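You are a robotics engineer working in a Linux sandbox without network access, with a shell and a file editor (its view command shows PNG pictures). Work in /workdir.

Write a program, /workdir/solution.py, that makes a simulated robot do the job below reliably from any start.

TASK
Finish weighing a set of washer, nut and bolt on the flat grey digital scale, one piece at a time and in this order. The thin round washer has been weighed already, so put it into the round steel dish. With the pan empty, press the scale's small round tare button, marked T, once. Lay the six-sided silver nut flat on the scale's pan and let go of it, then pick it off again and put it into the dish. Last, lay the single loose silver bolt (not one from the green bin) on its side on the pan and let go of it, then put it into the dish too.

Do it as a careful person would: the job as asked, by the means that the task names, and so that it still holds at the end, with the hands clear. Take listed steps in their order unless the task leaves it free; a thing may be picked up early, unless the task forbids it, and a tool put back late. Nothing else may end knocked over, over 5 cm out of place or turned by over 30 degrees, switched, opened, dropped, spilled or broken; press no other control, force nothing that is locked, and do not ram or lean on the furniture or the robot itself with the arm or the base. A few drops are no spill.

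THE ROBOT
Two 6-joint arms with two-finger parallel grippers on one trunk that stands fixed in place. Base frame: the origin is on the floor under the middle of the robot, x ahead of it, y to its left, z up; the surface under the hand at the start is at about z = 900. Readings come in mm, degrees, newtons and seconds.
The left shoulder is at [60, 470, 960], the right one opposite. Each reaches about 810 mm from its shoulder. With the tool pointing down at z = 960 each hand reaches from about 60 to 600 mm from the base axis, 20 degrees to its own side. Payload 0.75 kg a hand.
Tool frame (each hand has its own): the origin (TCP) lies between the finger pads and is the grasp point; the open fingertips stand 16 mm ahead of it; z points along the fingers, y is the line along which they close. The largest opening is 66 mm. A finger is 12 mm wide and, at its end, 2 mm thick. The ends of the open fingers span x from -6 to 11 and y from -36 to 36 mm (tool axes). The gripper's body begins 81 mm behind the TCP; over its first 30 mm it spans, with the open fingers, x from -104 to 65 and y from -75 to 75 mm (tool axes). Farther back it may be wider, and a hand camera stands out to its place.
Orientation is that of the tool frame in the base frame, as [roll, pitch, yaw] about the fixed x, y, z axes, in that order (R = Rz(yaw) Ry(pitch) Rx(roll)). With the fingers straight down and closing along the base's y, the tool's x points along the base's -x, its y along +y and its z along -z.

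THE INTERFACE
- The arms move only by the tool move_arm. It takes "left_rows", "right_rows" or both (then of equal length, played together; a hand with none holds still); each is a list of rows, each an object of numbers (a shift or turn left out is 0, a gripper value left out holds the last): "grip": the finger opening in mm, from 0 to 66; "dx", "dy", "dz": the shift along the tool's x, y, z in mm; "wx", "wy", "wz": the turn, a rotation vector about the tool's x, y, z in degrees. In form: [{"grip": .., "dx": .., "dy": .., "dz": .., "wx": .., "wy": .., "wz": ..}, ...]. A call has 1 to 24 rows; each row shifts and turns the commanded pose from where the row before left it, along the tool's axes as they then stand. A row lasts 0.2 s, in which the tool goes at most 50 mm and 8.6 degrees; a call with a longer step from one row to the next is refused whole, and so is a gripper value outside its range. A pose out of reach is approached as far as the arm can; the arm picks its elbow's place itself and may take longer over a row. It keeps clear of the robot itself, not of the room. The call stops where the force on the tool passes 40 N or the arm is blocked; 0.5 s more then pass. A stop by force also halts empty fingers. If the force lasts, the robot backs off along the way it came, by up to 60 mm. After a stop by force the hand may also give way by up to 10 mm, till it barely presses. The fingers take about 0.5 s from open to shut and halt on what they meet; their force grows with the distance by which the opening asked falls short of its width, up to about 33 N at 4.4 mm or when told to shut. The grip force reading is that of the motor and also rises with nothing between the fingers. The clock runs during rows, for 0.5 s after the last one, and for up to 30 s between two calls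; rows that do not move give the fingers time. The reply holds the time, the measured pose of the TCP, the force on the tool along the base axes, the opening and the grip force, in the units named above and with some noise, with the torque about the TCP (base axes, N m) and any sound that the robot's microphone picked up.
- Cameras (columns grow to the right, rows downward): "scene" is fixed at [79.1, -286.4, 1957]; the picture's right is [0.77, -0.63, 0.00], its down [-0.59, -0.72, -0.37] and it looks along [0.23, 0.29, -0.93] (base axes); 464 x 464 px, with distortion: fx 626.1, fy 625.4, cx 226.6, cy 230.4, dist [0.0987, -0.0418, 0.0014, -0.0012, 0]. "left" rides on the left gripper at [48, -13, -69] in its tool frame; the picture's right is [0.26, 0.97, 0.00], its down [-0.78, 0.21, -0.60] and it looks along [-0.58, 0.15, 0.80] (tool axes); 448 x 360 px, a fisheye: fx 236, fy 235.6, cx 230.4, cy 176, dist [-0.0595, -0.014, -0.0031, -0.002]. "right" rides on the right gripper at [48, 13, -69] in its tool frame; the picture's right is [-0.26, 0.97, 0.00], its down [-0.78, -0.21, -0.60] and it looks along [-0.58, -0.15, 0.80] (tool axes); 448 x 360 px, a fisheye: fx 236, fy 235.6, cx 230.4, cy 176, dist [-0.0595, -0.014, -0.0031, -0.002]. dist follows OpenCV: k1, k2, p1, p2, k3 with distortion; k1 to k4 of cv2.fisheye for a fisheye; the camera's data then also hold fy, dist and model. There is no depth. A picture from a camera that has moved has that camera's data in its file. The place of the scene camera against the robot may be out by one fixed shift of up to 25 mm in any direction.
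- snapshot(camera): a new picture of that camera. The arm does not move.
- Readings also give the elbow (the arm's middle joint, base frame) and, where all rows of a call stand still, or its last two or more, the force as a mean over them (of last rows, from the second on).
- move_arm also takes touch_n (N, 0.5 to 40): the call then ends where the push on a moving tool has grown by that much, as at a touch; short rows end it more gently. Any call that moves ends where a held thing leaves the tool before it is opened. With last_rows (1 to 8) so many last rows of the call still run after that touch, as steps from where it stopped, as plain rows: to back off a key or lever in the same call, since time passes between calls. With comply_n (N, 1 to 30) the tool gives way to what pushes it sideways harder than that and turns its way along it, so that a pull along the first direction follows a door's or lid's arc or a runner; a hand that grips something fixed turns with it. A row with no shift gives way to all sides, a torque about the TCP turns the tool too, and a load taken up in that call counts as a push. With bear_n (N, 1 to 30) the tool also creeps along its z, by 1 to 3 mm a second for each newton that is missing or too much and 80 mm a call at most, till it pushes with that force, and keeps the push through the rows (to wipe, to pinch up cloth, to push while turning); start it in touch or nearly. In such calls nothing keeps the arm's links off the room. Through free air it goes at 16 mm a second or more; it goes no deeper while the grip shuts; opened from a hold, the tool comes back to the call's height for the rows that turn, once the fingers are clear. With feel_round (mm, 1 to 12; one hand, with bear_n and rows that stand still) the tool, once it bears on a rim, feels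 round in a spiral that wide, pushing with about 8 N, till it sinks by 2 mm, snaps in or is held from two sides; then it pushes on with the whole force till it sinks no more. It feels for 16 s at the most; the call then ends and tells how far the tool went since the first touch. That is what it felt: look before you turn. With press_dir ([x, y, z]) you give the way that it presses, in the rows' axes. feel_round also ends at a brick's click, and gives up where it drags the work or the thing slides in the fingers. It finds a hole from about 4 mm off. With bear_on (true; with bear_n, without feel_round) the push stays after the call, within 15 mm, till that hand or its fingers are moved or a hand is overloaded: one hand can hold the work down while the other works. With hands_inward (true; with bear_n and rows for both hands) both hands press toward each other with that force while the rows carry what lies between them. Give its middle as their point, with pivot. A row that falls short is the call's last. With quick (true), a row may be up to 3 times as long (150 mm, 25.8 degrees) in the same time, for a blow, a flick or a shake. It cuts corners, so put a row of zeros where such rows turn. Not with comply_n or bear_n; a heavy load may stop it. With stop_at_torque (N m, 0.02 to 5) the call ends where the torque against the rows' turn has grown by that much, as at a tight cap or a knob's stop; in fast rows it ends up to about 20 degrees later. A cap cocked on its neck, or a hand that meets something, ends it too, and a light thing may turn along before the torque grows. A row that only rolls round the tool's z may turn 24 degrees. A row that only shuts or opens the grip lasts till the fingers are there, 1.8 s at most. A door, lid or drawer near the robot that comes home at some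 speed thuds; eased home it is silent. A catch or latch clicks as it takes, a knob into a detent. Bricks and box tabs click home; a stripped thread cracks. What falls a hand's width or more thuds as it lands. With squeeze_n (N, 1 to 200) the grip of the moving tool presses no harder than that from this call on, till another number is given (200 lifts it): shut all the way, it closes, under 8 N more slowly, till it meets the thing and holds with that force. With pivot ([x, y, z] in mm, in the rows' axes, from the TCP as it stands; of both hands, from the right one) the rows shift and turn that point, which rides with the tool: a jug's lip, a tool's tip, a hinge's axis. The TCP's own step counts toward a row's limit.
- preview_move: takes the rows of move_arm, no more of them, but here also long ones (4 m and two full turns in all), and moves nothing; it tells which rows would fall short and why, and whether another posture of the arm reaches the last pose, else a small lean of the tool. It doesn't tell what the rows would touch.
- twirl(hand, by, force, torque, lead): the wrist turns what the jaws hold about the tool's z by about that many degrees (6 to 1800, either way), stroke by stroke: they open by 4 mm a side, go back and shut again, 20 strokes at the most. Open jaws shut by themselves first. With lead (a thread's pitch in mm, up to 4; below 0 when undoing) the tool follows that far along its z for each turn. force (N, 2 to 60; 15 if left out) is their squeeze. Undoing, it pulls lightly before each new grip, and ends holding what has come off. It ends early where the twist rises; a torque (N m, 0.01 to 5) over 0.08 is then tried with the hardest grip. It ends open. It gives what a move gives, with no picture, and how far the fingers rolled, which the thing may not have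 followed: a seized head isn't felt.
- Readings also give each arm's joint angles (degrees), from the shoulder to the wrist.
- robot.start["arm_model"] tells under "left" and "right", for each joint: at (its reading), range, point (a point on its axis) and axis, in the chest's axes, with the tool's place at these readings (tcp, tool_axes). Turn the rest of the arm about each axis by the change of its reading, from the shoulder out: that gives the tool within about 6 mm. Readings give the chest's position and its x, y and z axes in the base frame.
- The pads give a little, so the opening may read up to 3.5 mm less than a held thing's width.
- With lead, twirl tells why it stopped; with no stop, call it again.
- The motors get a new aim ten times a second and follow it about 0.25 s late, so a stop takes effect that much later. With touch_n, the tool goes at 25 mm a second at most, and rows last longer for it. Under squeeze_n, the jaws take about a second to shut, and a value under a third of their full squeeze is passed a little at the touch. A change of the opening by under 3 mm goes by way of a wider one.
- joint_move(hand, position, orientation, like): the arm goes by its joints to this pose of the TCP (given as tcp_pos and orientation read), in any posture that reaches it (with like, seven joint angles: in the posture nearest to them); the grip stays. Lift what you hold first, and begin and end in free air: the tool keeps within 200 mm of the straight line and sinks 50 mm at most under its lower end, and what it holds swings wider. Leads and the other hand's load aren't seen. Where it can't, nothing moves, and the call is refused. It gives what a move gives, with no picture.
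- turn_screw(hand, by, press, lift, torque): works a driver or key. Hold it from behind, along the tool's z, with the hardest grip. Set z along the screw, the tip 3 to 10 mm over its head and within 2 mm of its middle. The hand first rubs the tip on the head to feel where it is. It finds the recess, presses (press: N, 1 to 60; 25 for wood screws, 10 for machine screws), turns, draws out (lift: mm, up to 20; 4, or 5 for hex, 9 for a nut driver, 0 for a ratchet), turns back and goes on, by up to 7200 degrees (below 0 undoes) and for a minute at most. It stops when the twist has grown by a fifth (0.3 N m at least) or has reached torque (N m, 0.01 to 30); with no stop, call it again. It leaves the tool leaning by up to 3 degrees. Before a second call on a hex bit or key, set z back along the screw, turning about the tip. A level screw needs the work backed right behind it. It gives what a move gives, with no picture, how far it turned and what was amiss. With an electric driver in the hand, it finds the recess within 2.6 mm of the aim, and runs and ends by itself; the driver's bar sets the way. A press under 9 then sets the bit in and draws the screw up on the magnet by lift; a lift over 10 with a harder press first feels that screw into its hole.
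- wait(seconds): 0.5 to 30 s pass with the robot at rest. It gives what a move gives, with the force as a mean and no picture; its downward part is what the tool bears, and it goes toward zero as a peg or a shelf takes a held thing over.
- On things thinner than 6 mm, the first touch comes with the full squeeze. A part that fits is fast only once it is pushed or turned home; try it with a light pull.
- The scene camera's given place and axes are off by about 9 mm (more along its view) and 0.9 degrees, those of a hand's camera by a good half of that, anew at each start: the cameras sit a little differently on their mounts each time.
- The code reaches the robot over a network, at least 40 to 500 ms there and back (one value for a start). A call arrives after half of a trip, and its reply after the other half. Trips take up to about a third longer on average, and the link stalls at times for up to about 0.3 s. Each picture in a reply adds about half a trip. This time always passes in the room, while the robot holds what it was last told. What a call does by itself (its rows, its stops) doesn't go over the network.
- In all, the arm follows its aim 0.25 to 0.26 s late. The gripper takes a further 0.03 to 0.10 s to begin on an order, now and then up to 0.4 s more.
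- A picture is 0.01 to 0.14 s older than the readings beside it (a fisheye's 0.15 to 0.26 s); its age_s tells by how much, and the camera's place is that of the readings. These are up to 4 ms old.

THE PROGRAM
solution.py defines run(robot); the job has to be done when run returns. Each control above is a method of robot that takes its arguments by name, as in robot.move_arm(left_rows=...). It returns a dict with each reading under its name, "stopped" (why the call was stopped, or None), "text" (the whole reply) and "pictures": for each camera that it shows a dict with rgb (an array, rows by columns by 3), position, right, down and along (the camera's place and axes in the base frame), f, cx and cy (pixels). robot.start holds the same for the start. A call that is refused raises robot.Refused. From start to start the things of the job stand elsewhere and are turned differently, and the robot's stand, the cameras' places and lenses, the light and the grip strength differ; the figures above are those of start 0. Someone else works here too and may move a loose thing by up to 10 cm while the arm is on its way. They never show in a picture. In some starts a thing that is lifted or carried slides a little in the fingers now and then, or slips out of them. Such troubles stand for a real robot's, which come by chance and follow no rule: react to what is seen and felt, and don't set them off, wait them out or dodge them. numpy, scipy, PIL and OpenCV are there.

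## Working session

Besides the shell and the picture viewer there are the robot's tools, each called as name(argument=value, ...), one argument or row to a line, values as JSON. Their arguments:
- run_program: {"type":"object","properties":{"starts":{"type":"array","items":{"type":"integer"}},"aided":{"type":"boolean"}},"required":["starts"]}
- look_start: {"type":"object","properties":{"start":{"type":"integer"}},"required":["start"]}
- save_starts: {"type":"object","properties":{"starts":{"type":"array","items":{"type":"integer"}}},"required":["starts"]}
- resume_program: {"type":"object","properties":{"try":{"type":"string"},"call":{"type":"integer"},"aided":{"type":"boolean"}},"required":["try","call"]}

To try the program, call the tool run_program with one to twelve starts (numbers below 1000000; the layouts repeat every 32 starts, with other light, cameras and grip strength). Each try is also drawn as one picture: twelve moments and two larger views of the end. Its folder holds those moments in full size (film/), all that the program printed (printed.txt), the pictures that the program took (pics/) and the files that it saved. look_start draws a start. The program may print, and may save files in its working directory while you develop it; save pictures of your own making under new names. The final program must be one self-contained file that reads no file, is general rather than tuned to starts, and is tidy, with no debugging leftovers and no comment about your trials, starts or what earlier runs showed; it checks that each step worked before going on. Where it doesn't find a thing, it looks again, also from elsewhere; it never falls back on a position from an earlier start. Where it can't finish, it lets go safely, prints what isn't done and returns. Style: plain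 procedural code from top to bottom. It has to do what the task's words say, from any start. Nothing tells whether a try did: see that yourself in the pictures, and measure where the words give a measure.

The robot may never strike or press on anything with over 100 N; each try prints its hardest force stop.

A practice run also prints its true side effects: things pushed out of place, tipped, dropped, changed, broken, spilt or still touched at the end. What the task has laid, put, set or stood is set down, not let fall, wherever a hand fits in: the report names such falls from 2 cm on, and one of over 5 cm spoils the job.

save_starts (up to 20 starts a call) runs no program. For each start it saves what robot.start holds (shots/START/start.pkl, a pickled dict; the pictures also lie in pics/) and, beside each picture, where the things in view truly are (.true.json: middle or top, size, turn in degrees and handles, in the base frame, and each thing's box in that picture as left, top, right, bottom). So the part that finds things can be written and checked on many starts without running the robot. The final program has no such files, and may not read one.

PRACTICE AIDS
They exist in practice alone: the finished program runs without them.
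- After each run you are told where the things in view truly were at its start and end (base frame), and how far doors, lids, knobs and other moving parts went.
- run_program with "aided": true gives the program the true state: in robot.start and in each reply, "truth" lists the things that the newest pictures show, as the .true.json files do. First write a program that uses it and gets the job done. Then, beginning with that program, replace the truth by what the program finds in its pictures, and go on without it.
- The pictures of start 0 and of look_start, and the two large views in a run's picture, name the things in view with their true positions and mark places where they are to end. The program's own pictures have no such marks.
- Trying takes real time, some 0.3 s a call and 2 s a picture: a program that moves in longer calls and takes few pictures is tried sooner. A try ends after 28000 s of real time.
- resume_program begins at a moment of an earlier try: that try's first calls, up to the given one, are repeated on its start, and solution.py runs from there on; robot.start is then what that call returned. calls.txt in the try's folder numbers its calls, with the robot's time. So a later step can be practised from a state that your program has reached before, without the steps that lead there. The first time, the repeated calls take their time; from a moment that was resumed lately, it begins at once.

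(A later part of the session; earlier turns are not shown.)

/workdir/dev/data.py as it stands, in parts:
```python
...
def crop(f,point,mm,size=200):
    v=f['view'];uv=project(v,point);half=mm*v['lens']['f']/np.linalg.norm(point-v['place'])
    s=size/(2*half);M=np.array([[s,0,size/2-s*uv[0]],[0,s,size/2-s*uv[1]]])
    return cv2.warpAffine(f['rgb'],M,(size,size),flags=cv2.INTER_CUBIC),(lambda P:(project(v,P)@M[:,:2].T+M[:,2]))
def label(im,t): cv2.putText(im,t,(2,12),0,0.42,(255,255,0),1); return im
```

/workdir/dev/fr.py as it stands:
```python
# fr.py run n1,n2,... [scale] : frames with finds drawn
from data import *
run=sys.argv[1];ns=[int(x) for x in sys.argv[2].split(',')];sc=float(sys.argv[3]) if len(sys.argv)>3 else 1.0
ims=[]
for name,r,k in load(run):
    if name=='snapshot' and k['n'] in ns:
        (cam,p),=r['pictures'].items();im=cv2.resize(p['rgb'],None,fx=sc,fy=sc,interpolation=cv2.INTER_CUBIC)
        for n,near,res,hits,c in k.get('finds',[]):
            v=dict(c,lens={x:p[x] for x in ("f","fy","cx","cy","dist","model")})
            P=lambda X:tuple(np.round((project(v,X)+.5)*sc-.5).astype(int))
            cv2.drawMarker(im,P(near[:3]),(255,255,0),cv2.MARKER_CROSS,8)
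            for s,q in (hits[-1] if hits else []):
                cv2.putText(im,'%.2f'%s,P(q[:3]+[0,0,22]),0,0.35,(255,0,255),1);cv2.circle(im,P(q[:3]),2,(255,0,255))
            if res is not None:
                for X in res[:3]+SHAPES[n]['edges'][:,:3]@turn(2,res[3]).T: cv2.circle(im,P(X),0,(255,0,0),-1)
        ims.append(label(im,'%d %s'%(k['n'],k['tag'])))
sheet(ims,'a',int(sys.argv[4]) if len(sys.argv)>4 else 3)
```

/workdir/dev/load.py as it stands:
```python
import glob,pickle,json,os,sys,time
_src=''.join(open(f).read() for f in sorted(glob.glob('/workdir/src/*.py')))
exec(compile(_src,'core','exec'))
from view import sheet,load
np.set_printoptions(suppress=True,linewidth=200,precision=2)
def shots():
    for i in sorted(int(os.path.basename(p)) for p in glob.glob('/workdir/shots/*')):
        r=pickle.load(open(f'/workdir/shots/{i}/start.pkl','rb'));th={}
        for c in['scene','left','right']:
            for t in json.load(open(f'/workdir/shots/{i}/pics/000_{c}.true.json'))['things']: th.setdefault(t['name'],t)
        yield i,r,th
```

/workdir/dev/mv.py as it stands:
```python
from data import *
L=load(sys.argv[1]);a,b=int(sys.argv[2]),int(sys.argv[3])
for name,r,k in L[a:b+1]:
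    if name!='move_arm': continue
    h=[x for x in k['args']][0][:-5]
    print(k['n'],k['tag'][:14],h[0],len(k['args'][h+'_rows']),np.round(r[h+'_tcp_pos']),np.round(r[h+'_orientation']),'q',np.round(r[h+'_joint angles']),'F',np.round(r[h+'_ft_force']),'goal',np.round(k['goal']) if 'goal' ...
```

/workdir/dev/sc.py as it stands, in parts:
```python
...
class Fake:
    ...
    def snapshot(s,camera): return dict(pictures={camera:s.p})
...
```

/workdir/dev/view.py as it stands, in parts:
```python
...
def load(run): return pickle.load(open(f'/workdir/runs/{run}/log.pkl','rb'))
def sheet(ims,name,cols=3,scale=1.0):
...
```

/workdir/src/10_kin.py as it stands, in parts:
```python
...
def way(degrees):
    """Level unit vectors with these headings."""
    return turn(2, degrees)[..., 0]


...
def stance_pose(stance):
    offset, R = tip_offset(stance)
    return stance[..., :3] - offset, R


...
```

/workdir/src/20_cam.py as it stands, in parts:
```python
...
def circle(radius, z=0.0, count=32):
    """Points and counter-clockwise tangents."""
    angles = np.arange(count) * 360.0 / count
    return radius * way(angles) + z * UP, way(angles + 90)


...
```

run_program(
  starts=[97,99,101,103,104,105,106,108],
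)

```text
start 97: the program ran to its end; ended at 521 s after 223 calls; force stops 0; side effects: none; picture: runs/014_start97/film.png
truly, at the start (base frame, mm): washer middle [532.0, -76.0, 919.0], turned -82.0 degrees; steel parts dish middle [305.0, -52.0, 915.0], turned 86.0 degrees; digital scale tare button middle [425.0, -14.0, 919.0], slid to -0.0 (shut 0.0, open 2.0); nut middle [370.0, -182.0, 904.0], turned -96.0 degrees; digital scale pan top [480.0, -118.0, 918.0], turned -180.0 degrees; bolt middle [446.0, 93.0, 909.0], turned -179.0 degrees; beige nutrunner bit middle [531.0, -269.0, 1003.0], turned to 0.0 degrees (shut 0.0, open 360.0); digital scale middle [480.0, -100.0, 909.0], turned -180.0 degrees; work bench fixture clamp middle [637.0, -97.0, 1013.0], turned to 31.0 degrees (shut 0.0, open 95.0); latch plate middle [571.0, -400.0, 906.0], turned 0.0 degrees
truly, at the end (base frame, mm): washer middle [609.0, -73.0, 901.0], turned -113.0 degrees; steel parts dish middle [305.0, -52.0, 915.0], turned 86.0 degrees; digital scale tare button middle [425.0, -14.0, 919.0], slid to -0.0 (shut 0.0, open 2.0); nut middle [370.0, -182.0, 904.0], turned -96.0 degrees; digital scale pan top [480.0, -118.0, 918.0], turned -180.0 degrees; bolt middle [446.0, 93.0, 909.0], turned -179.0 degrees; latch plate middle [576.0, -550.0, 906.0], turned 0.0 degrees; latch plate right screw middle [590.0, -570.0, 915.0], turned to 0.0 degrees (shut 0.0, open 1080.0); latch plate middle [571.0, -400.0, 906.0], turned 0.0 degrees; link arm middle [617.0, -670.0, 907.0], turned 0.0 degrees; beige nutrunner bit middle [531.0, -269.0, 1003.0], turned to 0.0 degrees (shut 0.0, open 360.0); link arm middle [617.0, -725.0, 907.0], turned 0.0 degrees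; black link arm bush middle [660.0, -670.0, 920.0], slid to 0.0 (shut 0.0, open 10.0); blue link arm bush middle [660.0, -725.0, 920.0], slid to 0.0 (shut 0.0, open 10.0); link arm middle [617.0, -780.0, 907.0], turned 0.0 degrees; latch plate middle [696.0, -555.0, 906.0], turned 0.0 degrees
truly, parts that move: digital scale tare button slides from 0 (shut) to 2 (open) mm: -0 at the start, -0 to -0 on the way, -0 at the end; beige nutrunner bit turns from 0 (shut) to 360 (open) degrees: 0 at the start, 0 to 0 on the way, 0 at the end; work bench fixture clamp turns from 0 (shut) to 95 (open) degrees: 31 at the start, 31 to 31 on the way, 31 at the end; tester zero key slides from 0 (shut) to 2 (open) mm: -0 at the start, -0 to -0 on the way, -0 at the end; black link arm bush slides from 0 (shut) to 10 (open) mm: 0 at the start, 0 to 0 on the way, 0 at the end; blue link arm bush slides from 0 (shut) to 10 (open) mm: 0 at the start, 0 to 0 on the way, 0 at the end; work bench fixture swing stop turns from -90 (shut) to 0 (open) degrees: -90 at the start, -90 to -90 on the way, -90 at the end; silver link arm bush slides from 0 (shut) to 10 (open) mm: 0 at the start, 0 to 0 on the way, 0 at the end
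09, 0.04], [0.12, 0.08]]
 350.2 find washer #148 in search washer NONE [[0.04], [0.15, 0.13]]
 354.6 find washer #150 in search washer NONE [[-0.01], [0.13, 0.12]]
 359.2 find washer #152 in search washer NONE [[-0.01], [0.13, 0.06]]
 363.4 find washer #154 in search washer NONE [[0.09], [0.15, 0.13]]
 368.2 find washer #156 in search washer NONE [[-0.0], [0.14, 0.06]]
 373.1 find washer #158 in search washer NONE [[0.0], [0.09, 0.05]]
 379.2 find washer #160 in search washer NONE [[-0.0], [0.09, 0.04]]
 384.9 find washer #162 in search washer NONE [[-0.01], [0.06, 0.05]]
 390.8 find washer #164 in search washer NONE [[-0.0], [0.14, 0.13]]
 396.6 find washer #166 in search washer NONE [[-0.02], [0.03, 0.03]]
 399.5 find washer #168 in search washer NONE [[-0.0], [0.04, 0.01]]
 410.0 find washer #172 in search washer NONE [[-0.0], [0.1, 0.09]]
 413.0 find washer #174 in search washer NONE [[-0.0], [0.13, 0.07]]
Trouble: the washer wasn't found.
 427.0 find washer #180 in home_in washer NONE [[0.04], [0.12, 0.09]]
 431.4 find washer #182 in search washer NONE [[0.06], [0.15, 0.08]]
 436.2 find washer #184 in search washer NONE [[0.01, 0.0], [0.09, 0.08]]
 448.4 find washer #188 in search washer NONE [[0.2], [0.2, 0.18]]
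 450.6 find washer #190 in search washer NONE [[-0.1], [0.13, 0.1]]
 453.6 find washer #192 in search washer NONE [[0.14], [0.15, 0.14]]
 457.7 find washer #194 in search washer NONE [[0.01, -0.05], [0.16, 0.11]]
 460.9 find washer #196 in search washer NONE [[0.04], [0.17, 0.11]]
 464.9 find washer #198 in search washer NONE [[-0.02], [0.15, 0.14]]
 468.9 find washer #200 in search washer NONE [[-0.04], [0.12, 0.08]]
 473.3 find washer #202 in search washer NONE [[0.04], [0.14, 0.13]]
 477.7 find washer #204 in search washer NONE [[0.09], [0.09, 0.09]]
 483.1 find washer #206 in search washer NONE [[0.03], [0.15, 0.12]]
 488.8 find washer #208 in search washer NONE [[-0.0, -0.03], [0.05, 0.03]]
 494.4 find washer #210 in search washer NONE [[-0.0], [0.08, 0.07]]
 500.3 find washer #212 in search washer NONE [[-0.01], [0.11, 0.07]]
 507.4 find washer #215 in search washer NONE [[-0.0], [0.17, 0.15]]
 510.9 find washer #217 in search washer NONE [[0.0], [0.12, 0.06]]
 514.2 find washer #219 in search washer NONE [[-0.0], [0.1, 0.04]]
 517.4 find washer #221 in search washer NONE [[-0.0], [0.14, 0.07]]
Trouble: the washer wasn't found.
Not done: washer to the dish, press tare, nut to the pan, nut to the dish, bolt to the pan, bolt to the dish.

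start 99: the program ran to its end; ended at 312 s after 131 calls; force stops 0; side effects: none; picture: runs/014_start99/film.png
truly, at the start (base frame, mm): washer middle [497.0, -124.0, 919.0], turned -134.0 degrees; steel parts dish middle [325.0, -100.0, 915.0], turned 0.0 degrees; digital scale tare button middle [425.0, -14.0, 919.0], slid to -0.0 (shut 0.0, open 2.0); nut middle [308.0, -344.0, 904.0], turned 110.0 degrees; digital scale pan top [480.0, -118.0, 918.0], turned -180.0 degrees; bolt middle [397.0, 51.0, 909.0], turned 27.0 degrees; beige nutrunner bit middle [531.0, -269.0, 1003.0], turned to 0.0 degrees (shut 0.0, open 360.0); digital scale middle [480.0, -100.0, 909.0], turned -180.0 degrees; tester on key middle [640.0, 575.0, 952.0], slid to -0.0 (shut 0.0, open 2.0); tester zero key middle [640.0, 615.0, 952.0], slid to -0.0 (shut 0.0, open 2.0); tester run-down screw middle [670.0, 675.0, 981.0], turned to 0.0 degrees (shut 0.0, open 1080.0); microfibre cloth middle [676.0, 361.0, 903.0]; work bench fixture clamp middle [637.0, -97.0, 1013.0], turned to 31.0 degrees (shut 0.0, open 95.0); latch plate left screw middle [585.0, -380.0, 915.0], turned to 0.0 degrees (shut 0.0, open 1080.0); latch plate middle [571.0, -400.0, 906.0], turned 0.0 degrees; latch plate right screw middle [585.0, -420.0, 915.0], turned to 0.0 degrees (shut 0.0, open 1080.0)
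truly, at the end (base frame, mm): washer middle [323.0, -21.0, 905.0], turned -102.0 degrees; steel parts dish middle [310.0, -47.0, 915.0], turned 1.0 degrees; digital scale tare button middle [425.0, -14.0, 919.0], slid to -0.0 (shut 0.0, open 2.0); nut middle [299.0, -28.0, 908.0], turned 121.0 degrees; digital scale pan top [480.0, -119.0, 918.0], turned 180.0 degrees; bolt middle [313.0, -60.0, 913.0], turned 29.0 degrees; latch plate middle [576.0, -550.0, 906.0], turned 0.0 degrees; latch plate right screw middle [590.0, -570.0, 915.0], turned to 0.0 degrees (shut 0.0, open 1080.0); latch plate left screw middle [590.0, -530.0, 915.0], turned to 0.0 degrees (shut 0.0, open 1080.0); latch plate right screw middle [585.0, -420.0, 915.0], turned to 0.0 degrees (shut 0.0, open 1080.0); latch plate middle [571.0, -400.0, 906.0], turned 0.0 degrees; link arm middle [617.0, -670.0, 907.0], turned 0.0 degrees; latch plate left screw middle [585.0, -380.0, 915.0], turned to 0.0 degrees (shut 0.0, open 1080.0); beige nutrunner bit middle [531.0, -269.0, 1003.0], turned to 0.0 degrees (shut 0.0, open 360.0); link arm middle [617.0, -725.0, 907.0], turned 0.0 degrees; black link arm bush middle [660.0, -670.0, 920.0], slid to 0.0 (shut 0.0, open 10.0)
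truly, parts that move: digital scale tare button slides from 0 (shut) to 2 (open) mm: -0 at the start, -0 to 2 on the way, -0 at the end; beige nutrunner bit turns from 0 (shut) to 360 (open) degrees: 0 at the start, 0 to 0 on the way, 0 at the end; tester on key slides from 0 (shut) to 2 (open) mm: -0 at the start, -0 to -0 on the way, -0 at the end; tester zero key slides from 0 (shut) to 2 (open) mm: -0 at the start, -0 to -0 on the way, -0 at the end; tester run-down screw turns from 0 (shut) to 1080 (open) degrees: 0 at the start, 0 to 0 on the way, 0 at the end; work bench fixture clamp turns from 0 (shut) to 95 (open) degrees: 31 at the start, 31 to 31 on the way, 31 at the end; latch plate left screw turns from 0 (shut) to 1080 (open) degrees: 0 at the start, 0 to 0 on the way, 0 at the end; latch plate right screw turns from 0 (shut) to 1080 (open) degrees: 0 at the start, 0 to 0 on the way, 0 at the end
  79.7 STOPPED 27 stopped in row 10 (right hand): the held thing left the tool; the commanded pose is now the measured one
  81.6 SLIP approach_dish the washer slipped from the fingers
  87.3 find dish #32 in move_piece washer dish NONE [[], []]
  87.3 find washer #32 in move_piece washer dish d 25.4 [[0.04], [0.68, 0.11]]
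 108.2 find dish #41 in approach_dish NONE [[0.01, 0.0], [0.08, 0.06]]
Done: the washer, the nut and the bolt lie in the dish.

start 101: the program ran to its end; ended at 238 s after 112 calls; force stops 0; side effects: none; picture: runs/014_start101/film.png
truly, at the start (base frame, mm): washer middle [442.0, -164.0, 919.0], turned 21.0 degrees; steel parts dish middle [323.0, -44.0, 915.0], turned -91.0 degrees; digital scale tare button middle [425.0, -14.0, 919.0], slid to -0.0 (shut 0.0, open 2.0); nut middle [340.0, -192.0, 904.0], turned 30.0 degrees; digital scale pan top [480.0, -118.0, 918.0], turned 180.0 degrees; bolt middle [389.0, 154.0, 909.0], turned 114.0 degrees; beige nutrunner bit middle [531.0, -269.0, 1003.0], turned to 0.0 degrees (shut 0.0, open 360.0); digital scale middle [480.0, -100.0, 909.0], turned 180.0 degrees; work bench fixture clamp middle [637.0, -97.0, 1013.0], turned to 31.0 degrees (shut 0.0, open 95.0); latch plate middle [571.0, -400.0, 906.0], turned 0.0 degrees
truly, at the end (base frame, mm): washer middle [337.0, -18.0, 905.0], turned 47.0 degrees; steel parts dish middle [323.0, -44.0, 915.0], turned -91.0 degrees; digital scale tare button middle [426.0, -13.0, 919.0], slid to -0.0 (shut 0.0, open 2.0); nut middle [309.0, -28.0, 908.0], turned 119.0 degrees; digital scale pan top [481.0, -117.0, 918.0], turned 180.0 degrees; bolt middle [318.0, -56.0, 913.0], turned 149.0 degrees; latch plate middle [576.0, -550.0, 906.0], turned 0.0 degrees; latch plate right screw middle [590.0, -570.0, 915.0], turned to 0.0 degrees (shut 0.0, open 1080.0); latch plate middle [571.0, -400.0, 906.0], turned 0.0 degrees; link arm middle [617.0, -670.0, 907.0], turned 0.0 degrees; latch plate left screw middle [585.0, -380.0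, 915.0], turned to 0.0 degrees (shut 0.0, open 1080.0); link arm middle [617.0, -725.0, 907.0], turned 0.0 degrees; black link arm bush middle [660.0, -670.0, 920.0], slid to 0.0 (shut 0.0, open 10.0); beige nutrunner bit middle [531.0, -269.0, 1003.0], turned to 0.0 degrees (shut 0.0, open 360.0); blue link arm bush middle [660.0, -725.0, 920.0], slid to 0.0 (shut 0.0, open 10.0); link arm middle [617.0, -780.0, 907.0], turned 0.0 degrees
truly, parts that move: digital scale tare button slides from 0 (shut) to 2 (open) mm: -0 at the start, -0 to 2 on the way, -0 at the end; beige nutrunner bit turns from 0 (shut) to 360 (open) degrees: 0 at the start, 0 to 0 on the way, 0 at the end; work bench fixture clamp turns from 0 (shut) to 95 (open) degrees: 31 at the start, 31 to 31 on the way, 31 at the end; tester on key slides from 0 (shut) to 2 (open) mm: -0 at the start, -0 to -0 on the way, -0 at the end; tester zero key slides from 0 (shut) to 2 (open) mm: -0 at the start, -0 to -0 on the way, -0 at the end; work bench fixture swing stop turns from -90 (shut) to 0 (open) degrees: -90 at the start, -90 to -90 on the way, -90 at the end; latch plate left screw turns from 0 (shut) to 1080 (open) degrees: 0 at the start, 0 to 0 on the way, 0 at the end; latch plate left washer slides from 0 (shut) to 4 (open) mm: 0 at the start, 0 to 0 on the way, 0 at the end
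Done: the washer, the nut and the bolt lie in the dish.

start 103: the program ran to its end; ended at 244 s after 116 calls; force stops 0; side effects: none; picture: runs/014_start103/film.png
truly, at the start (base frame, mm): washer middle [562.0, -14.0, 919.0], turned 66.0 degrees; steel parts dish middle [375.0, -50.0, 915.0], turned 0.0 degrees; digital scale tare button middle [475.0, 36.0, 919.0], slid to -0.0 (shut 0.0, open 2.0); nut middle [368.0, -224.0, 904.0], turned 95.0 degrees; digital scale pan top [530.0, -68.0, 918.0], turned -180.0 degrees; bolt middle [423.0, 184.0, 909.0], turned 71.0 degrees; beige nutrunner bit middle [581.0, -219.0, 1003.0], turned to 0.0 degrees (shut 0.0, open 360.0); digital scale middle [530.0, -50.0, 909.0], turned -180.0 degrees; latch plate left screw middle [635.0, -330.0, 915.0], turned to 0.0 degrees (shut 0.0, open 1080.0); work bench fixture clamp middle [687.0, -47.0, 1013.0], turned to 31.0 degrees (shut 0.0, open 95.0); latch plate middle [621.0, -350.0, 906.0], turned 0.0 degrees; latch plate right screw middle [635.0, -370.0, 915.0], turned to 0.0 degrees (shut 0.0, open 1080.0)
truly, at the end (base frame, mm): washer middle [386.0, -28.0, 905.0], turned 103.0 degrees; steel parts dish middle [375.0, -50.0, 915.0], turned 0.0 degrees; digital scale tare button middle [475.0, 36.0, 919.0], slid to -0.0 (shut 0.0, open 2.0); nut middle [366.0, -38.0, 908.0], turned 120.0 degrees; digital scale pan top [530.0, -68.0, 918.0], turned -180.0 degrees; bolt middle [370.0, -64.0, 913.0], turned 151.0 degrees; latch plate middle [626.0, -500.0, 906.0], turned 0.0 degrees; link arm middle [667.0, -620.0, 907.0], turned 0.0 degrees; link arm middle [667.0, -675.0, 907.0], turned 0.0 degrees; link arm middle [667.0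, -730.0, 907.0], turned 0.0 degrees; rubber stamp middle [610.0, -840.0, 939.0], turned 0.0 degrees; black link arm bush middle [710.0, -620.0, 920.0], slid to 0.0 (shut 0.0, open 10.0); blue link arm bush middle [710.0, -675.0, 920.0], slid to 0.0 (shut 0.0, open 10.0); latch plate right screw middle [635.0, -370.0, 915.0], turned to 0.0 degrees (shut 0.0, open 1080.0); latch plate middle [621.0, -350.0, 906.0], turned 0.0 degrees; silver link arm bush middle [710.0, -730.0, 920.0], slid to 0.0 (shut 0.0, open 10.0)
truly, parts that move: digital scale tare button slides from 0 (shut) to 2 (open) mm: -0 at the start, -0 to 2 on the way, -0 at the end; beige nutrunner bit turns from 0 (shut) to 360 (open) degrees: 0 at the start, 0 to 0 on the way, 0 at the end; latch plate left screw turns from 0 (shut) to 1080 (open) degrees: 0 at the start, 0 to 0 on the way, 0 at the end; work bench fixture clamp turns from 0 (shut) to 95 (open) degrees: 31 at the start, 31 to 31 on the way, 31 at the end; latch plate right screw turns from 0 (shut) to 1080 (open) degrees: 0 at the start, 0 to 0 on the way, 0 at the end; silver link arm bush slides from 0 (shut) to 10 (open) mm: 0 at the start, 0 to 0 on the way, 0 at the end; work bench fixture swing stop turns from -90 (shut) to 0 (open) degrees: -90 at the start, -90 to -90 on the way, -90 at the end; latch plate left screw turns from 0 (shut) to 1080 (open) degrees: 0 at the start, 0 to 0 on the way, 0 at the end
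Done: the washer, the nut and the bolt lie in the dish.

start 104: the program ran to its end; ended at 235 s after 110 calls; force stops 0; side effects: none; picture: runs/014_start104/film.png
truly, at the start (base frame, mm): washer middle [520.0, -51.0, 919.0], turned 71.0 degrees; steel parts dish middle [325.0, -100.0, 915.0], turned 0.0 degrees; digital scale tare button middle [425.0, -14.0, 919.0], slid to -0.0 (shut 0.0, open 2.0); nut middle [297.0, -217.0, 904.0], turned -47.0 degrees; digital scale pan top [480.0, -118.0, 918.0], turned -180.0 degrees; bolt middle [464.0, 139.0, 909.0], turned -48.0 degrees; beige nutrunner bit middle [531.0, -269.0, 1003.0], turned to 0.0 degrees (shut 0.0, open 360.0); digital scale middle [480.0, -100.0, 909.0], turned -180.0 degrees; tester zero key middle [640.0, 615.0, 952.0], slid to -0.0 (shut 0.0, open 2.0); tester run-down screw middle [670.0, 675.0, 981.0], turned to 0.0 degrees (shut 0.0, open 1080.0); tester on key middle [640.0, 575.0, 952.0], slid to -0.0 (shut 0.0, open 2.0); work bench fixture clamp middle [637.0, -97.0, 1013.0], turned to 31.0 degrees (shut 0.0, open 95.0); latch plate left screw middle [585.0, -380.0, 915.0], turned to 0.0 degrees (shut 0.0, open 1080.0); latch plate middle [571.0, -400.0, 906.0], turned 0.0 degrees; latch plate right screw middle [585.0, -420.0, 915.0], turned to 0.0 degrees (shut 0.0, open 1080.0)
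truly, at the end (base frame, mm): washer middle [337.0, -77.0, 905.0], turned 134.0 degrees; steel parts dish middle [325.0, -100.0, 915.0], turned 0.0 degrees; digital scale tare button middle [426.0, -13.0, 919.0], slid to -0.0 (shut 0.0, open 2.0); nut middle [320.0, -92.0, 908.0], turned -32.0 degrees; digital scale pan top [481.0, -117.0, 918.0], turned 180.0 degrees; bolt middle [317.0, -113.0, 913.0], turned -32.0 degrees; latch plate middle [576.0, -550.0, 906.0], turned 0.0 degrees; latch plate right screw middle [590.0, -570.0, 915.0], turned to 0.0 degrees (shut 0.0, open 1080.0); latch plate left screw middle [590.0, -530.0, 915.0], turned to 0.0 degrees (shut 0.0, open 1080.0); latch plate right screw middle [585.0, -420.0, 915.0], turned to 0.0 degrees (shut 0.0, open 1080.0); link arm middle [617.0, -670.0, 907.0], turned 0.0 degrees; latch plate middle [571.0, -400.0, 906.0], turned 0.0 degrees; latch plate left screw middle [585.0, -380.0, 915.0], turned to 0.0 degrees (shut 0.0, open 1080.0); link arm middle [617.0, -725.0, 907.0], turned 0.0 degrees; black link arm bush middle [660.0, -670.0, 920.0], slid to 0.0 (shut 0.0, open 10.0); beige nutrunner bit middle [531.0, -269.0, 1003.0], turned to 0.0 degrees (shut 0.0, open 360.0)
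truly, parts that move: digital scale tare button slides from 0 (shut) to 2 (open) mm: -0 at the start, -0 to 2 on the way, -0 at the end; beige nutrunner bit turns from 0 (shut) to 360 (open) degrees: 0 at the start, 0 to 0 on the way, 0 at the end; tester zero key slides from 0 (shut) to 2 (open) mm: -0 at the start, -0 to -0 on the way, -0 at the end; tester run-down screw turns from 0 (shut) to 1080 (open) degrees: 0 at the start, 0 to 0 on the way, 0 at the end; tester on key slides from 0 (shut) to 2 (open) mm: -0 at the start, -0 to -0 on the way, -0 at the end; work bench fixture clamp turns from 0 (shut) to 95 (open) degrees: 31 at the start, 31 to 31 on the way, 31 at the end; latch plate left screw turns from 0 (shut) to 1080 (open) degrees: 0 at the start, 0 to 0 on the way, 0 at the end; latch plate right screw turns from 0 (shut) to 1080 (open) degrees: 0 at the start, 0 to 0 on the way, 0 at the end
Done: the washer, the nut and the bolt lie in the dish.

start 105: the program ran to its end; ended at 231 s after 115 calls; force stops 0; side effects: none; picture: runs/014_start105/film.png
truly, at the start (base frame, mm): washer middle [524.0, -92.0, 919.0], turned 58.0 degrees; steel parts dish middle [325.0, -100.0, 915.0], turned 0.0 degrees; digital scale tare button middle [425.0, -14.0, 919.0], slid to -0.0 (shut 0.0, open 2.0); nut middle [306.0, -188.0, 904.0], turned 115.0 degrees; digital scale pan top [480.0, -118.0, 918.0], turned -180.0 degrees; bolt middle [455.0, 101.0, 909.0], turned 63.0 degrees; beige nutrunner bit middle [531.0, -269.0, 1003.0], turned to 0.0 degrees (shut 0.0, open 360.0); digital scale middle [480.0, -100.0, 909.0], turned -180.0 degrees; work bench fixture clamp middle [637.0, -97.0, 1013.0], turned to 31.0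 degrees (shut 0.0, open 95.0); latch plate left screw middle [585.0, -380.0, 915.0], turned to 0.0 degrees (shut 0.0, open 1080.0); latch plate middle [571.0, -400.0, 906.0], turned 0.0 degrees; latch plate right screw middle [585.0, -420.0, 915.0], turned to 0.0 degrees (shut 0.0, open 1080.0)
truly, at the end (base frame, mm): washer middle [335.0, -80.0, 905.0], turned 70.0 degrees; steel parts dish middle [325.0, -100.0, 915.0], turned 0.0 degrees; digital scale tare button middle [425.0, -13.0, 919.0], slid to -0.0 (shut 0.0, open 2.0); nut middle [342.0, -106.0, 908.0], turned 179.0 degrees; digital scale pan top [480.0, -117.0, 918.0], turned -180.0 degrees; bolt middle [312.0, -92.0, 913.0], turned 122.0 degrees; latch plate middle [576.0, -550.0, 906.0], turned 0.0 degrees; latch plate right screw middle [590.0, -570.0, 915.0], turned to 0.0 degrees (shut 0.0, open 1080.0); latch plate left screw middle [590.0, -530.0, 915.0], turned to 0.0 degrees (shut 0.0, open 1080.0); latch plate right screw middle [585.0, -420.0, 915.0], turned to 0.0 degrees (shut 0.0, open 1080.0); latch plate middle [571.0, -400.0, 906.0], turned 0.0 degrees; latch plate left screw middle [585.0, -380.0, 915.0], turned to 0.0 degrees (shut 0.0, open 1080.0); beige nutrunner bit middle [531.0, -269.0, 1003.0], turned to 0.0 degrees (shut 0.0, open 360.0); link arm middle [617.0, -670.0, 907.0], turned 0.0 degrees; link arm middle [617.0, -725.0, 907.0], turned 0.0 degrees; black link arm bush middle [660.0, -670.0, 920.0], slid to 0.0 (shut 0.0, open 10.0)
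truly, parts that move: digital scale tare button slides from 0 (shut) to 2 (open) mm: -0 at the start, -0 to 2 on the way, -0 at the end; beige nutrunner bit turns from 0 (shut) to 360 (open) degrees: 0 at the start, 0 to 0 on the way, 0 at the end; work bench fixture clamp turns from 0 (shut) to 95 (open) degrees: 31 at the start, 31 to 31 on the way, 31 at the end; latch plate left screw turns from 0 (shut) to 1080 (open) degrees: 0 at the start, 0 to 0 on the way, 0 at the end; latch plate right screw turns from 0 (shut) to 1080 (open) degrees: 0 at the start, 0 to 0 on the way, 0 at the end; tester on key slides from 0 (shut) to 2 (open) mm: -0 at the start, -0 to -0 on the way, -0 at the end; tester zero key slides from 0 (shut) to 2 (open) mm: -0 at the start, -0 to -0 on the way, -0 at the end; latch plate right screw turns from 0 (shut) to 1080 (open) degrees: 0 at the start, 0 to 0 on the way, 0 at the end
Done: the washer, the nut and the bolt lie in the dish.

start 106: the program ran to its end; ended at 407 s after 167 calls; force stops 0; side effects: none; picture: runs/014_start106/film.png
truly, at the start (base frame, mm): washer middle [487.0, -176.0, 919.0], turned 93.0 degrees; steel parts dish middle [306.0, -127.0, 915.0], turned 101.0 degrees; digital scale tare button middle [425.0, -14.0, 919.0], slid to -0.0 (shut 0.0, open 2.0); nut middle [340.0, -312.0, 904.0], turned 12.0 degrees; digital scale pan top [480.0, -118.0, 918.0], turned -180.0 degrees; bolt middle [288.0, -16.0, 909.0], turned 175.0 degrees; beige nutrunner bit middle [531.0, -269.0, 1003.0], turned to 0.0 degrees (shut 0.0, open 360.0); digital scale middle [480.0, -100.0, 909.0], turned -180.0 degrees; latch plate middle [571.0, -400.0, 906.0], turned 0.0 degrees; work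 bench fixture clamp middle [637.0, -97.0, 1013.0], turned to 31.0 degrees (shut 0.0, open 95.0); latch plate middle [576.0, -550.0, 906.0], turned 0.0 degrees
truly, at the end (base frame, mm): washer middle [315.0, -104.0, 905.0], turned 138.0 degrees; steel parts dish middle [306.0, -127.0, 915.0], turned 101.0 degrees; digital scale tare button middle [425.0, -13.0, 919.0], slid to -0.0 (shut 0.0, open 2.0); nut middle [324.0, -134.0, 908.0], turned 45.0 degrees; digital scale pan top [479.0, -118.0, 918.0], turned 180.0 degrees; bolt middle [295.0, -132.0, 913.0], turned -75.0 degrees; latch plate middle [576.0, -550.0, 906.0], turned 0.0 degrees; latch plate right screw middle [590.0, -570.0, 915.0], turned to 0.0 degrees (shut 0.0, open 1080.0); latch plate middle [571.0, -400.0, 906.0], turned 0.0 degrees; link arm middle [617.0, -670.0, 907.0], turned 0.0 degrees; beige nutrunner bit middle [531.0, -269.0, 1003.0], turned to 0.0 degrees (shut 0.0, open 360.0); link arm middle [617.0, -725.0, 907.0], turned 0.0 degrees; black link arm bush middle [660.0, -670.0, 920.0], slid to 0.0 (shut 0.0, open 10.0); blue link arm bush middle [660.0, -725.0, 920.0], slid to 0.0 (shut 0.0, open 10.0); link arm middle [617.0, -780.0, 907.0], turned 0.0 degrees; latch plate middle [696.0, -555.0, 906.0], turned 0.0 degrees
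truly, parts that move: digital scale tare button slides from 0 (shut) to 2 (open) mm: -0 at the start, -0 to 2 on the way, -0 at the end; beige nutrunner bit turns from 0 (shut) to 360 (open) degrees: 0 at the start, 0 to 0 on the way, 0 at the end; work bench fixture clamp turns from 0 (shut) to 95 (open) degrees: 31 at the start, 31 to 31 on the way, 31 at the end; tester on key slides from 0 (shut) to 2 (open) mm: -0 at the start, -0 to -0 on the way, -0 at the end; tester zero key slides from 0 (shut) to 2 (open) mm: -0 at the start, -0 to -0 on the way, -0 at the end; silver link arm bush slides from 0 (shut) to 10 (open) mm: 0 at the start, 0 to 0 on the way, 0 at the end; work bench fixture swing stop turns from -90 (shut) to 0 (open) degrees: -90 at the start, -90 to -90 on the way, -90 at the end; latch plate left screw turns from 0 (shut) to 1080 (open) degrees: 0 at the start, 0 to 0 on the way, 0 at the end
  60.3 find washer #23 in home_in washer NONE [[-0.02], [0.1, 0.03]]
  63.7 find washer #25 in home_in washer NONE [[-0.02], [0.29, 0.19]]
  67.2 find washer #27 in search washer d 90.2 [[0.05], [0.41, 0.2]]
  67.2 search washer [519.3, -94.3, 918.0, 0.0]
 182.1 find bolt #85 in home_in bolt NONE [[0.21], [0.21, 0.17]]
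 189.7 find bolt #87 in search bolt NONE [[0.16], [0.21, 0.21]]
 197.0 find bolt #89 in search bolt NONE [[0.23], [0.28, 0.23]]
 215.3 find bolt #94 in search bolt d 31.8 [[0.29], [0.37, 0.29]]
 215.3 search bolt [507.3, -218.4, 900.0, 5.8]
 233.2 find bolt #98 in home_in bolt NONE [[0.16, 0.04], [0.25, 0.16]]
 239.7 find bolt #100 in search bolt NONE [[0.15], [0.35, 0.23]]
 247.0 find bolt #102 in search bolt NONE [[0.16], [0.35, 0.3]]
 267.8 find bolt #107 in search bolt NONE [[0.28], [0.37, 0.28]]
 276.1 find bolt #109 in search bolt d 25.2 [[0.3], [0.4, 0.38]]
 276.1 search bolt [329.9, -128.1, 904.0, 104.0]
 295.6 find bolt #114 in home_in bolt d 111.3 [[0.35], [0.7]]
 358.6 STOPPED 143 stopped in row 13 (right hand): the held thing left the tool; the commanded pose is now the measured one
 360.3 SLIP approach_dish the bolt slipped from the fingers
 364.9 find bolt #148 in move_piece bolt dish d 55.9 [[0.17], [0.55, 0.27]]
Done: the washer, the nut and the bolt lie in the dish.

start 108: the program ran to its end; ended at 278 s after 115 calls; force stops 0; side effects: none; picture: runs/014_start108/film.png
truly, at the start (base frame, mm): washer middle [470.0, -179.0, 919.0], turned -83.0 degrees; steel parts dish middle [375.0, -100.0, 915.0], turned 0.0 degrees; digital scale tare button middle [475.0, -14.0, 919.0], slid to -0.0 (shut 0.0, open 2.0); nut middle [315.0, -304.0, 904.0], turned -142.0 degrees; digital scale pan top [530.0, -118.0, 918.0], turned 180.0 degrees; bolt middle [359.0, -20.0, 909.0], turned 180.0 degrees; beige nutrunner bit middle [581.0, -269.0, 1003.0], turned to 0.0 degrees (shut 0.0, open 360.0); digital scale middle [530.0, -100.0, 909.0], turned 180.0 degrees; work bench fixture clamp middle [687.0, -97.0, 1013.0],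 turned to 31.0 degrees (shut 0.0, open 95.0); latch plate left screw middle [635.0, -380.0, 915.0], turned to 0.0 degrees (shut 0.0, open 1080.0); latch plate middle [621.0, -400.0, 906.0], turned 0.0 degrees
truly, at the end (base frame, mm): washer middle [362.0, -125.0, 905.0], turned -75.0 degrees; steel parts dish middle [375.0, -100.0, 915.0], turned 0.0 degrees; digital scale tare button middle [475.0, -14.0, 919.0], slid to -0.0 (shut 0.0, open 2.0); nut middle [387.0, -112.0, 908.0], turned -75.0 degrees; digital scale pan top [531.0, -118.0, 918.0], turned -180.0 degrees; bolt middle [364.0, -92.0, 913.0], turned -136.0 degrees; latch plate middle [626.0, -550.0, 906.0], turned 0.0 degrees; latch plate right screw middle [640.0, -570.0, 915.0], turned to 0.0 degrees (shut 0.0, open 1080.0); latch plate right screw middle [635.0, -420.0, 915.0], turned to 0.0 degrees (shut 0.0, open 1080.0); latch plate middle [621.0, -400.0, 906.0], turned 0.0 degrees; link arm middle [667.0, -670.0, 907.0], turned 0.0 degrees; latch plate left screw middle [635.0, -380.0, 915.0], turned to 0.0 degrees (shut 0.0, open 1080.0); link arm middle [667.0, -725.0, 907.0], turned 0.0 degrees; beige nutrunner bit middle [581.0, -269.0, 1003.0], turned to 0.0 degrees (shut 0.0, open 360.0); black link arm bush middle [710.0, -670.0, 920.0], slid to 0.0 (shut 0.0, open 10.0); link arm middle [667.0, -780.0, 907.0], turned 0.0 degrees
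truly, parts that move: digital scale tare button slides from 0 (shut) to 2 (open) mm: -0 at the start, -0 to 2 on the way, -0 at the end; beige nutrunner bit turns from 0 (shut) to 360 (open) degrees: 0 at the start, 0 to 0 on the way, 0 at the end; work bench fixture clamp turns from 0 (shut) to 95 (open) degrees: 31 at the start, 31 to 31 on the way, 31 at the end; latch plate left screw turns from 0 (shut) to 1080 (open) degrees: 0 at the start, 0 to 0 on the way, 0 at the end; latch plate right screw turns from 0 (shut) to 1080 (open) degrees: 0 at the start, 0 to 0 on the way, 0 at the end; blue link arm bush slides from 0 (shut) to 10 (open) mm: 0 at the start, 0 to 0 on the way, 0 at the end; work bench fixture swing stop turns from -90 (shut) to 0 (open) degrees: -90 at the start, -90 to -90 on the way, -90 at the end; latch plate left screw turns from 0 (shut) to 1080 (open) degrees: 0 at the start, 0 to 0 on the way, 0 at the end
Done: the washer, the nut and the bolt lie in the dish.
```

```bash
cd /workdir/dev; head -22 ../runs/014_start97/notes.txt | cut -c1-150; python3 - <<'E'
from data import *
L=load('014_start97');print([(k['n'],list(r['pictures'])[0][0]) for n,r,k in L[:45] if n=='snapshot'])
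E
grep -n "sight_from_afar" ../runs/014_start106/notes.txt | cut -c1-150
```

```text
   8.9 locate_scale [495.2, -96.6, -0.2]
   8.9 sight_from_afar dish [(0.63, [321.0, -48.0, 900.0, 0.0]), (0.27, [335.0, -13.0, 900.0, 0.0])]
   8.9 sight_from_afar washer [(0.64, [546.0, -74.0, 918.0, 0.0]), (0.11, [480.0, -193.0, 918.0, 0.0])]
   8.9 sight_from_afar bolt [(0.54, [464.0, 102.0, 900.0, 0.0]), (0.41, [495.0, -185.0, 918.0, 0.0])]
   8.9 sight_from_afar nut [(1.19, [385.0, -177.0, 900.0, 0.0]), (0.47, [380.0, -42.0, 900.0, 0.0])]
  26.7 calibrate left [0.1, -0.2, -0.0, -1.8, -0.3, -2.4, 18.2, 7.0, 0.6] 4
  50.1 calibrate right [0.0, -0.4, -0.1, 0.5, 0.2, 1.6, 16.3, 3.1, -4.4] 4
  50.1 plan_transfer washer dish right [546.4, -73.8, 918.0, 0.0, 45.0] 40
  58.2 look #21 96
  58.2 find washer #21 in home_in washer d 1.0 [[0.64]]
  60.7 look #23 69
  60.7 find washer #23 in home_in washer d 1.2 [[0.61]]
  70.5 pick_up washer again
  70.5 plan_transfer washer dish right [546.6, -72.5, 918.0, 0.0, 45.0] 40
  72.6 look #29 98
  72.6 find washer #29 in home_in washer NONE [[0.01], [0.07, 0.06]]
  77.4 look #31 134
  77.4 find washer #31 in search washer NONE [[-0.04], [0.32, 0.19]]
  80.5 look #33 158
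  80.5 find washer #33 in search washer d 135.7 [[0.04], [0.44, 0.13]]
  80.5 search washer [446.9, 19.5, 900.0, 0.0]
  80.5 pick_up washer again
[(3, 's'), (4, 's'), (7, 'l'), (9, 'l'), (11, 'l'), (15, 'r'), (17, 'r'), (19, 'r'), (21, 'r'), (23, 'r'), (29, 'r'), (31, 'r'), (33, 'r'), (37, 'l'), (39, 'l'), (41, 'l'), (43, 's')]
2:   8.7 sight_from_afar dish [(0.67, [316.0, -132.0, 900.0, 0.0]), (0.11, [330.0, -98.0, 900.0, 0.0])]
3:   8.7 sight_from_afar washer [(0.72, [495.0, -182.0, 918.0, 0.0]), (0.02, [396.0, -88.0, 900.0, 0.0])]
4:   8.7 sight_from_afar bolt [(0.46, [481.0, -190.0, 918.0, 15.0]), (0.42, [366.0, -141.0, 904.0, 90.0])]
5:   8.7 sight_from_afar nut [(0.97, [348.0, -316.0, 900.0, 0.0]), (0.6, [323.0, -21.0, 900.0, 0.0])]
66: 206.8 sight_from_afar bolt [(0.51, [488.0, -193.0, 918.0, 0.0]), (0.4, [352.0, -140.0, 904.0, 165.0])]
78: 259.1 sight_from_afar bolt [(0.51, [488.0, -193.0, 918.0, 0.0]), (0.39, [352.0, -140.0, 904.0, 165.0])]
```

```bash
cd /workdir/dev; python3 fr.py 014_start97 21,23,29,31,33,43 1 3; python3 mv.py 014_start97 22 29; python3 - <<'E'
from data import *
L=load('014_start97');print([(k['n'],r['right_opening']) for n,r,k in L[22:29]])
E
```

```text
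22 home_in washer r 7 [514. -75. 951.] [-178.   45. -177.] q [ 52.  34.   0.  73. -45.  52.  72.] F [-12. -14.   1.] goal [537. -73. 932.   0.  45.]
24 pick_up washer r 11 [525. -75. 938.] [-178.   46. -178.] q [ 51.  36.   0.  72. -46.  50.  73.] F [-1. -2.  8.] goal [547. -72. 918.   0.  45.]
25 pick_up washer r 3 [526. -74. 937.] [-178.   46. -177.] q [ 51.  36.   0.  72. -46.  50.  73.] F [1. 2. 9.] goal 
26 pick_up washer r 3 [526. -75. 938.] [-178.   46. -177.] q [ 51.  36.   0.  72. -47.  50.  73.] F [-1. -2.  0.] goal 
27 pick_up washer r 9 [494. -76. 975.] [-177.   44. -177.] q [ 54.  30.   0.  74. -44.  56.  70.] F [14. 17. -2.] goal [514. -73. 973.   0.  46.]
28 pick_up washer r 4 [492. -77. 988.] [-178.   44. -177.] q [ 54.  29.   0.  73. -43.  57.  69.] F [ 1. -0. -9.] goal [514. -72. 973.   0.  45.]Traceback (most recent call last):
  File "<stdin>", line 2, in <module>
KeyError: 'right_opening'
```

View /workdir/tmp/a.png

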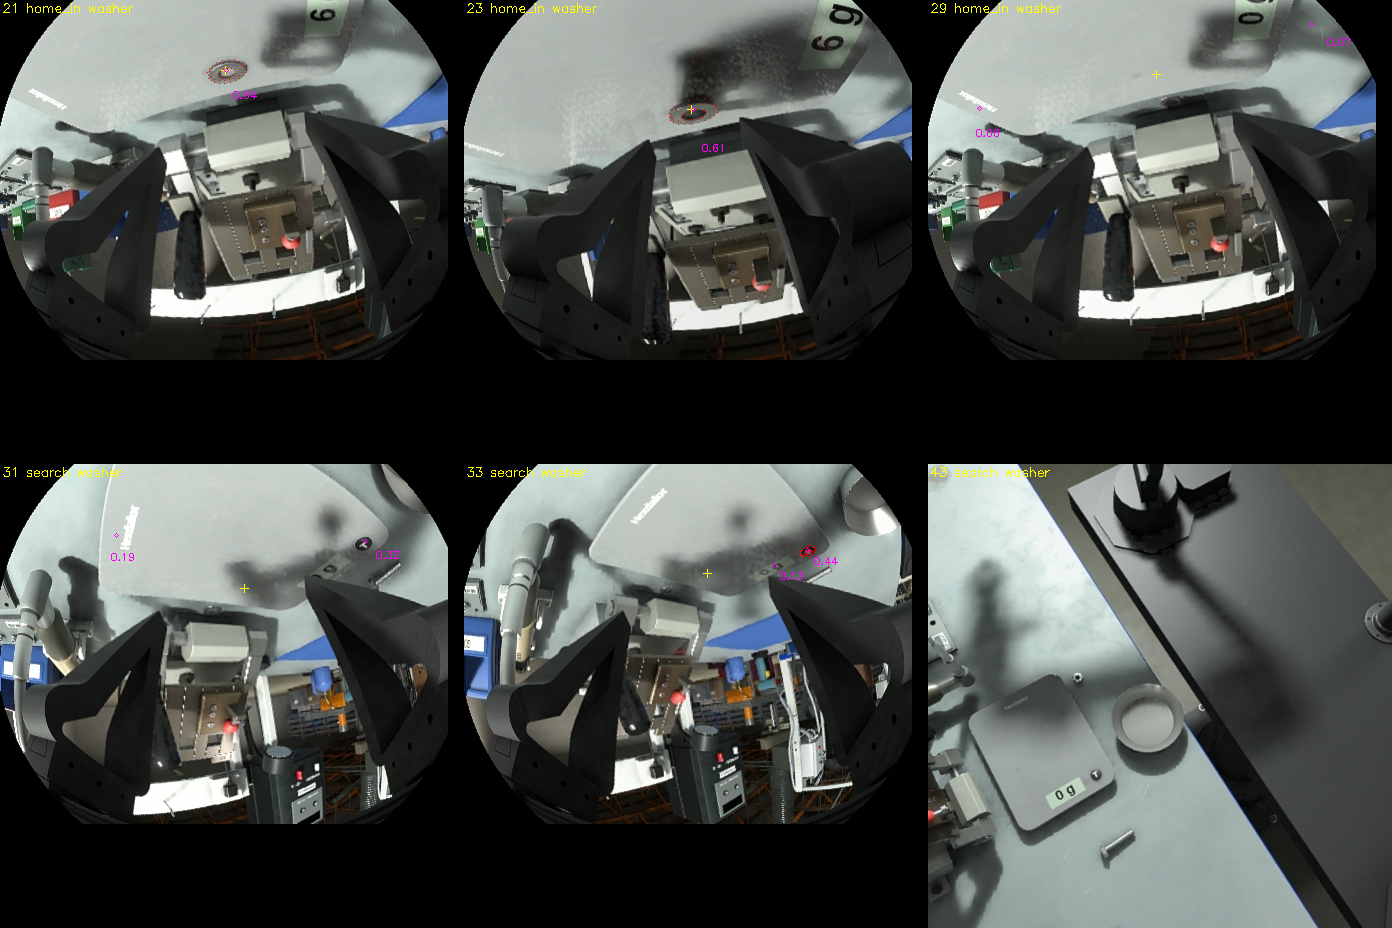

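```bash
cd /workdir/dev; cat > t48.py <<'E'
from data import *
ims=[];name_=sys.argv[1]
for run in sorted(glob.glob('/workdir/runs/01[1-9]_*')+glob.glob('/workdir/runs/0[2-9]*_*')):
    run=os.path.basename(run)
    if int(run[:3])<int(sys.argv[2]): continue
    L=load(run);offs=[k['off'] for n,r,k in L if k.get('press') and name_ in k['tag']]
    for name,r,k in L:
        if name=='snapshot' and k['tag'].startswith('approach') and 'scene' not in r['pictures']:
            (cam,p),=r['pictures'].items();arm=k['state']['arms'][cam]
            if arm['holds']!=name_: continue
            g=arm['grasp'];pp,R=stance_pose(g)
            ring=(g[:3]+circle(12 if name_=='washer' else 9,3 if name_=='washer' else 8,24)[0]-pp)@R
            v=dict(lens={x:p[x] for x in ("f","fy","cx","cy","dist","model")},place=arm['mount'][0],axes=arm['mount'][1])
            im,pr=crop(dict(view=v,rgb=p['rgb']),ring.mean(0),22,170)
            for u in pr(ring): cv2.circle(im,tuple(np.round(u).astype(int)),0,(255,0,0),-1)
            o=offs[0];ims.append(label(im,'%s L%d a%.1f z%.1f'%(run[2]+run[9:],g[4],o[:3]@way(g[3]),o[2])));break
sheet(ims,'a',8)
L=load('014_start97');print(L[24][2]['off'],L[25][1]['right_opening'])
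E
python3 t48.py washer 11
```

```text
[ 0.05 -0.29  0.93 -0.23  0.24] 0.0
```

View /workdir/tmp/a.png

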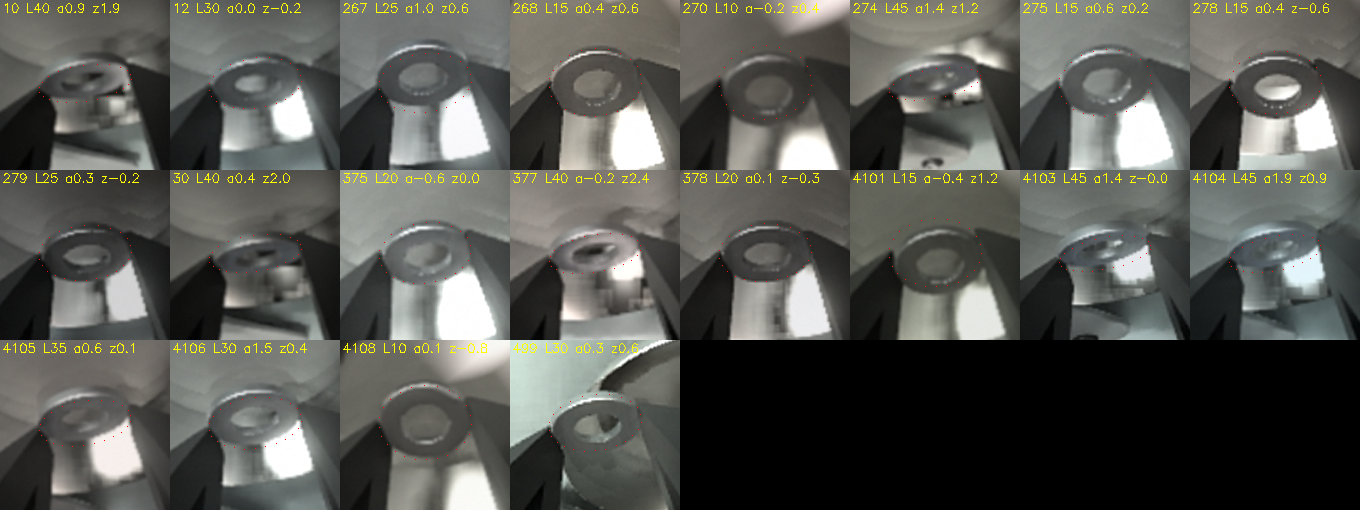

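```bash
cd /workdir; sed -n 20,30p runs/014_start97/calls.txt | cut -c1-200; cat > solution.py <<'E'
def run(robot):
    r = robot.start
    print(r["right_tcp_pos"], r["right_orientation"], r["right_opening"])
    r = robot.move_arm(right_rows=[{"grip": 0.0}, {"dx": 0.0}, {"dx": 0.0}], squeeze_n=10)
    print(r["time"], r["right_opening"], r["right_finger_force"], r["stopped"])
    print([t for t in robot.snapshot(camera="right").get("truth") if t["name"] == "washer"])
    r = robot.move_arm(right_rows=[{"dz": -5.0, "dx": -5.0}] * 5 + [{"dx": 0.0}] * 2)
    print(r["time"], r["right_opening"], r["right_finger_force"], r["stopped"])
    print([t for t in robot.snapshot(camera="right").get("truth") if t["name"] == "washer"])
E
```

```text
20 58.2 s move_arm
21 58.3 s snapshot
22 60.7 s move_arm
23 60.9 s snapshot
24 64.4 s move_arm
25 65.8 s move_arm
26 68.1 s move_arm
27 70.5 s move_arm
28 72.6 s move_arm
29 72.7 s snapshot
30 77.4 s move_arm
```

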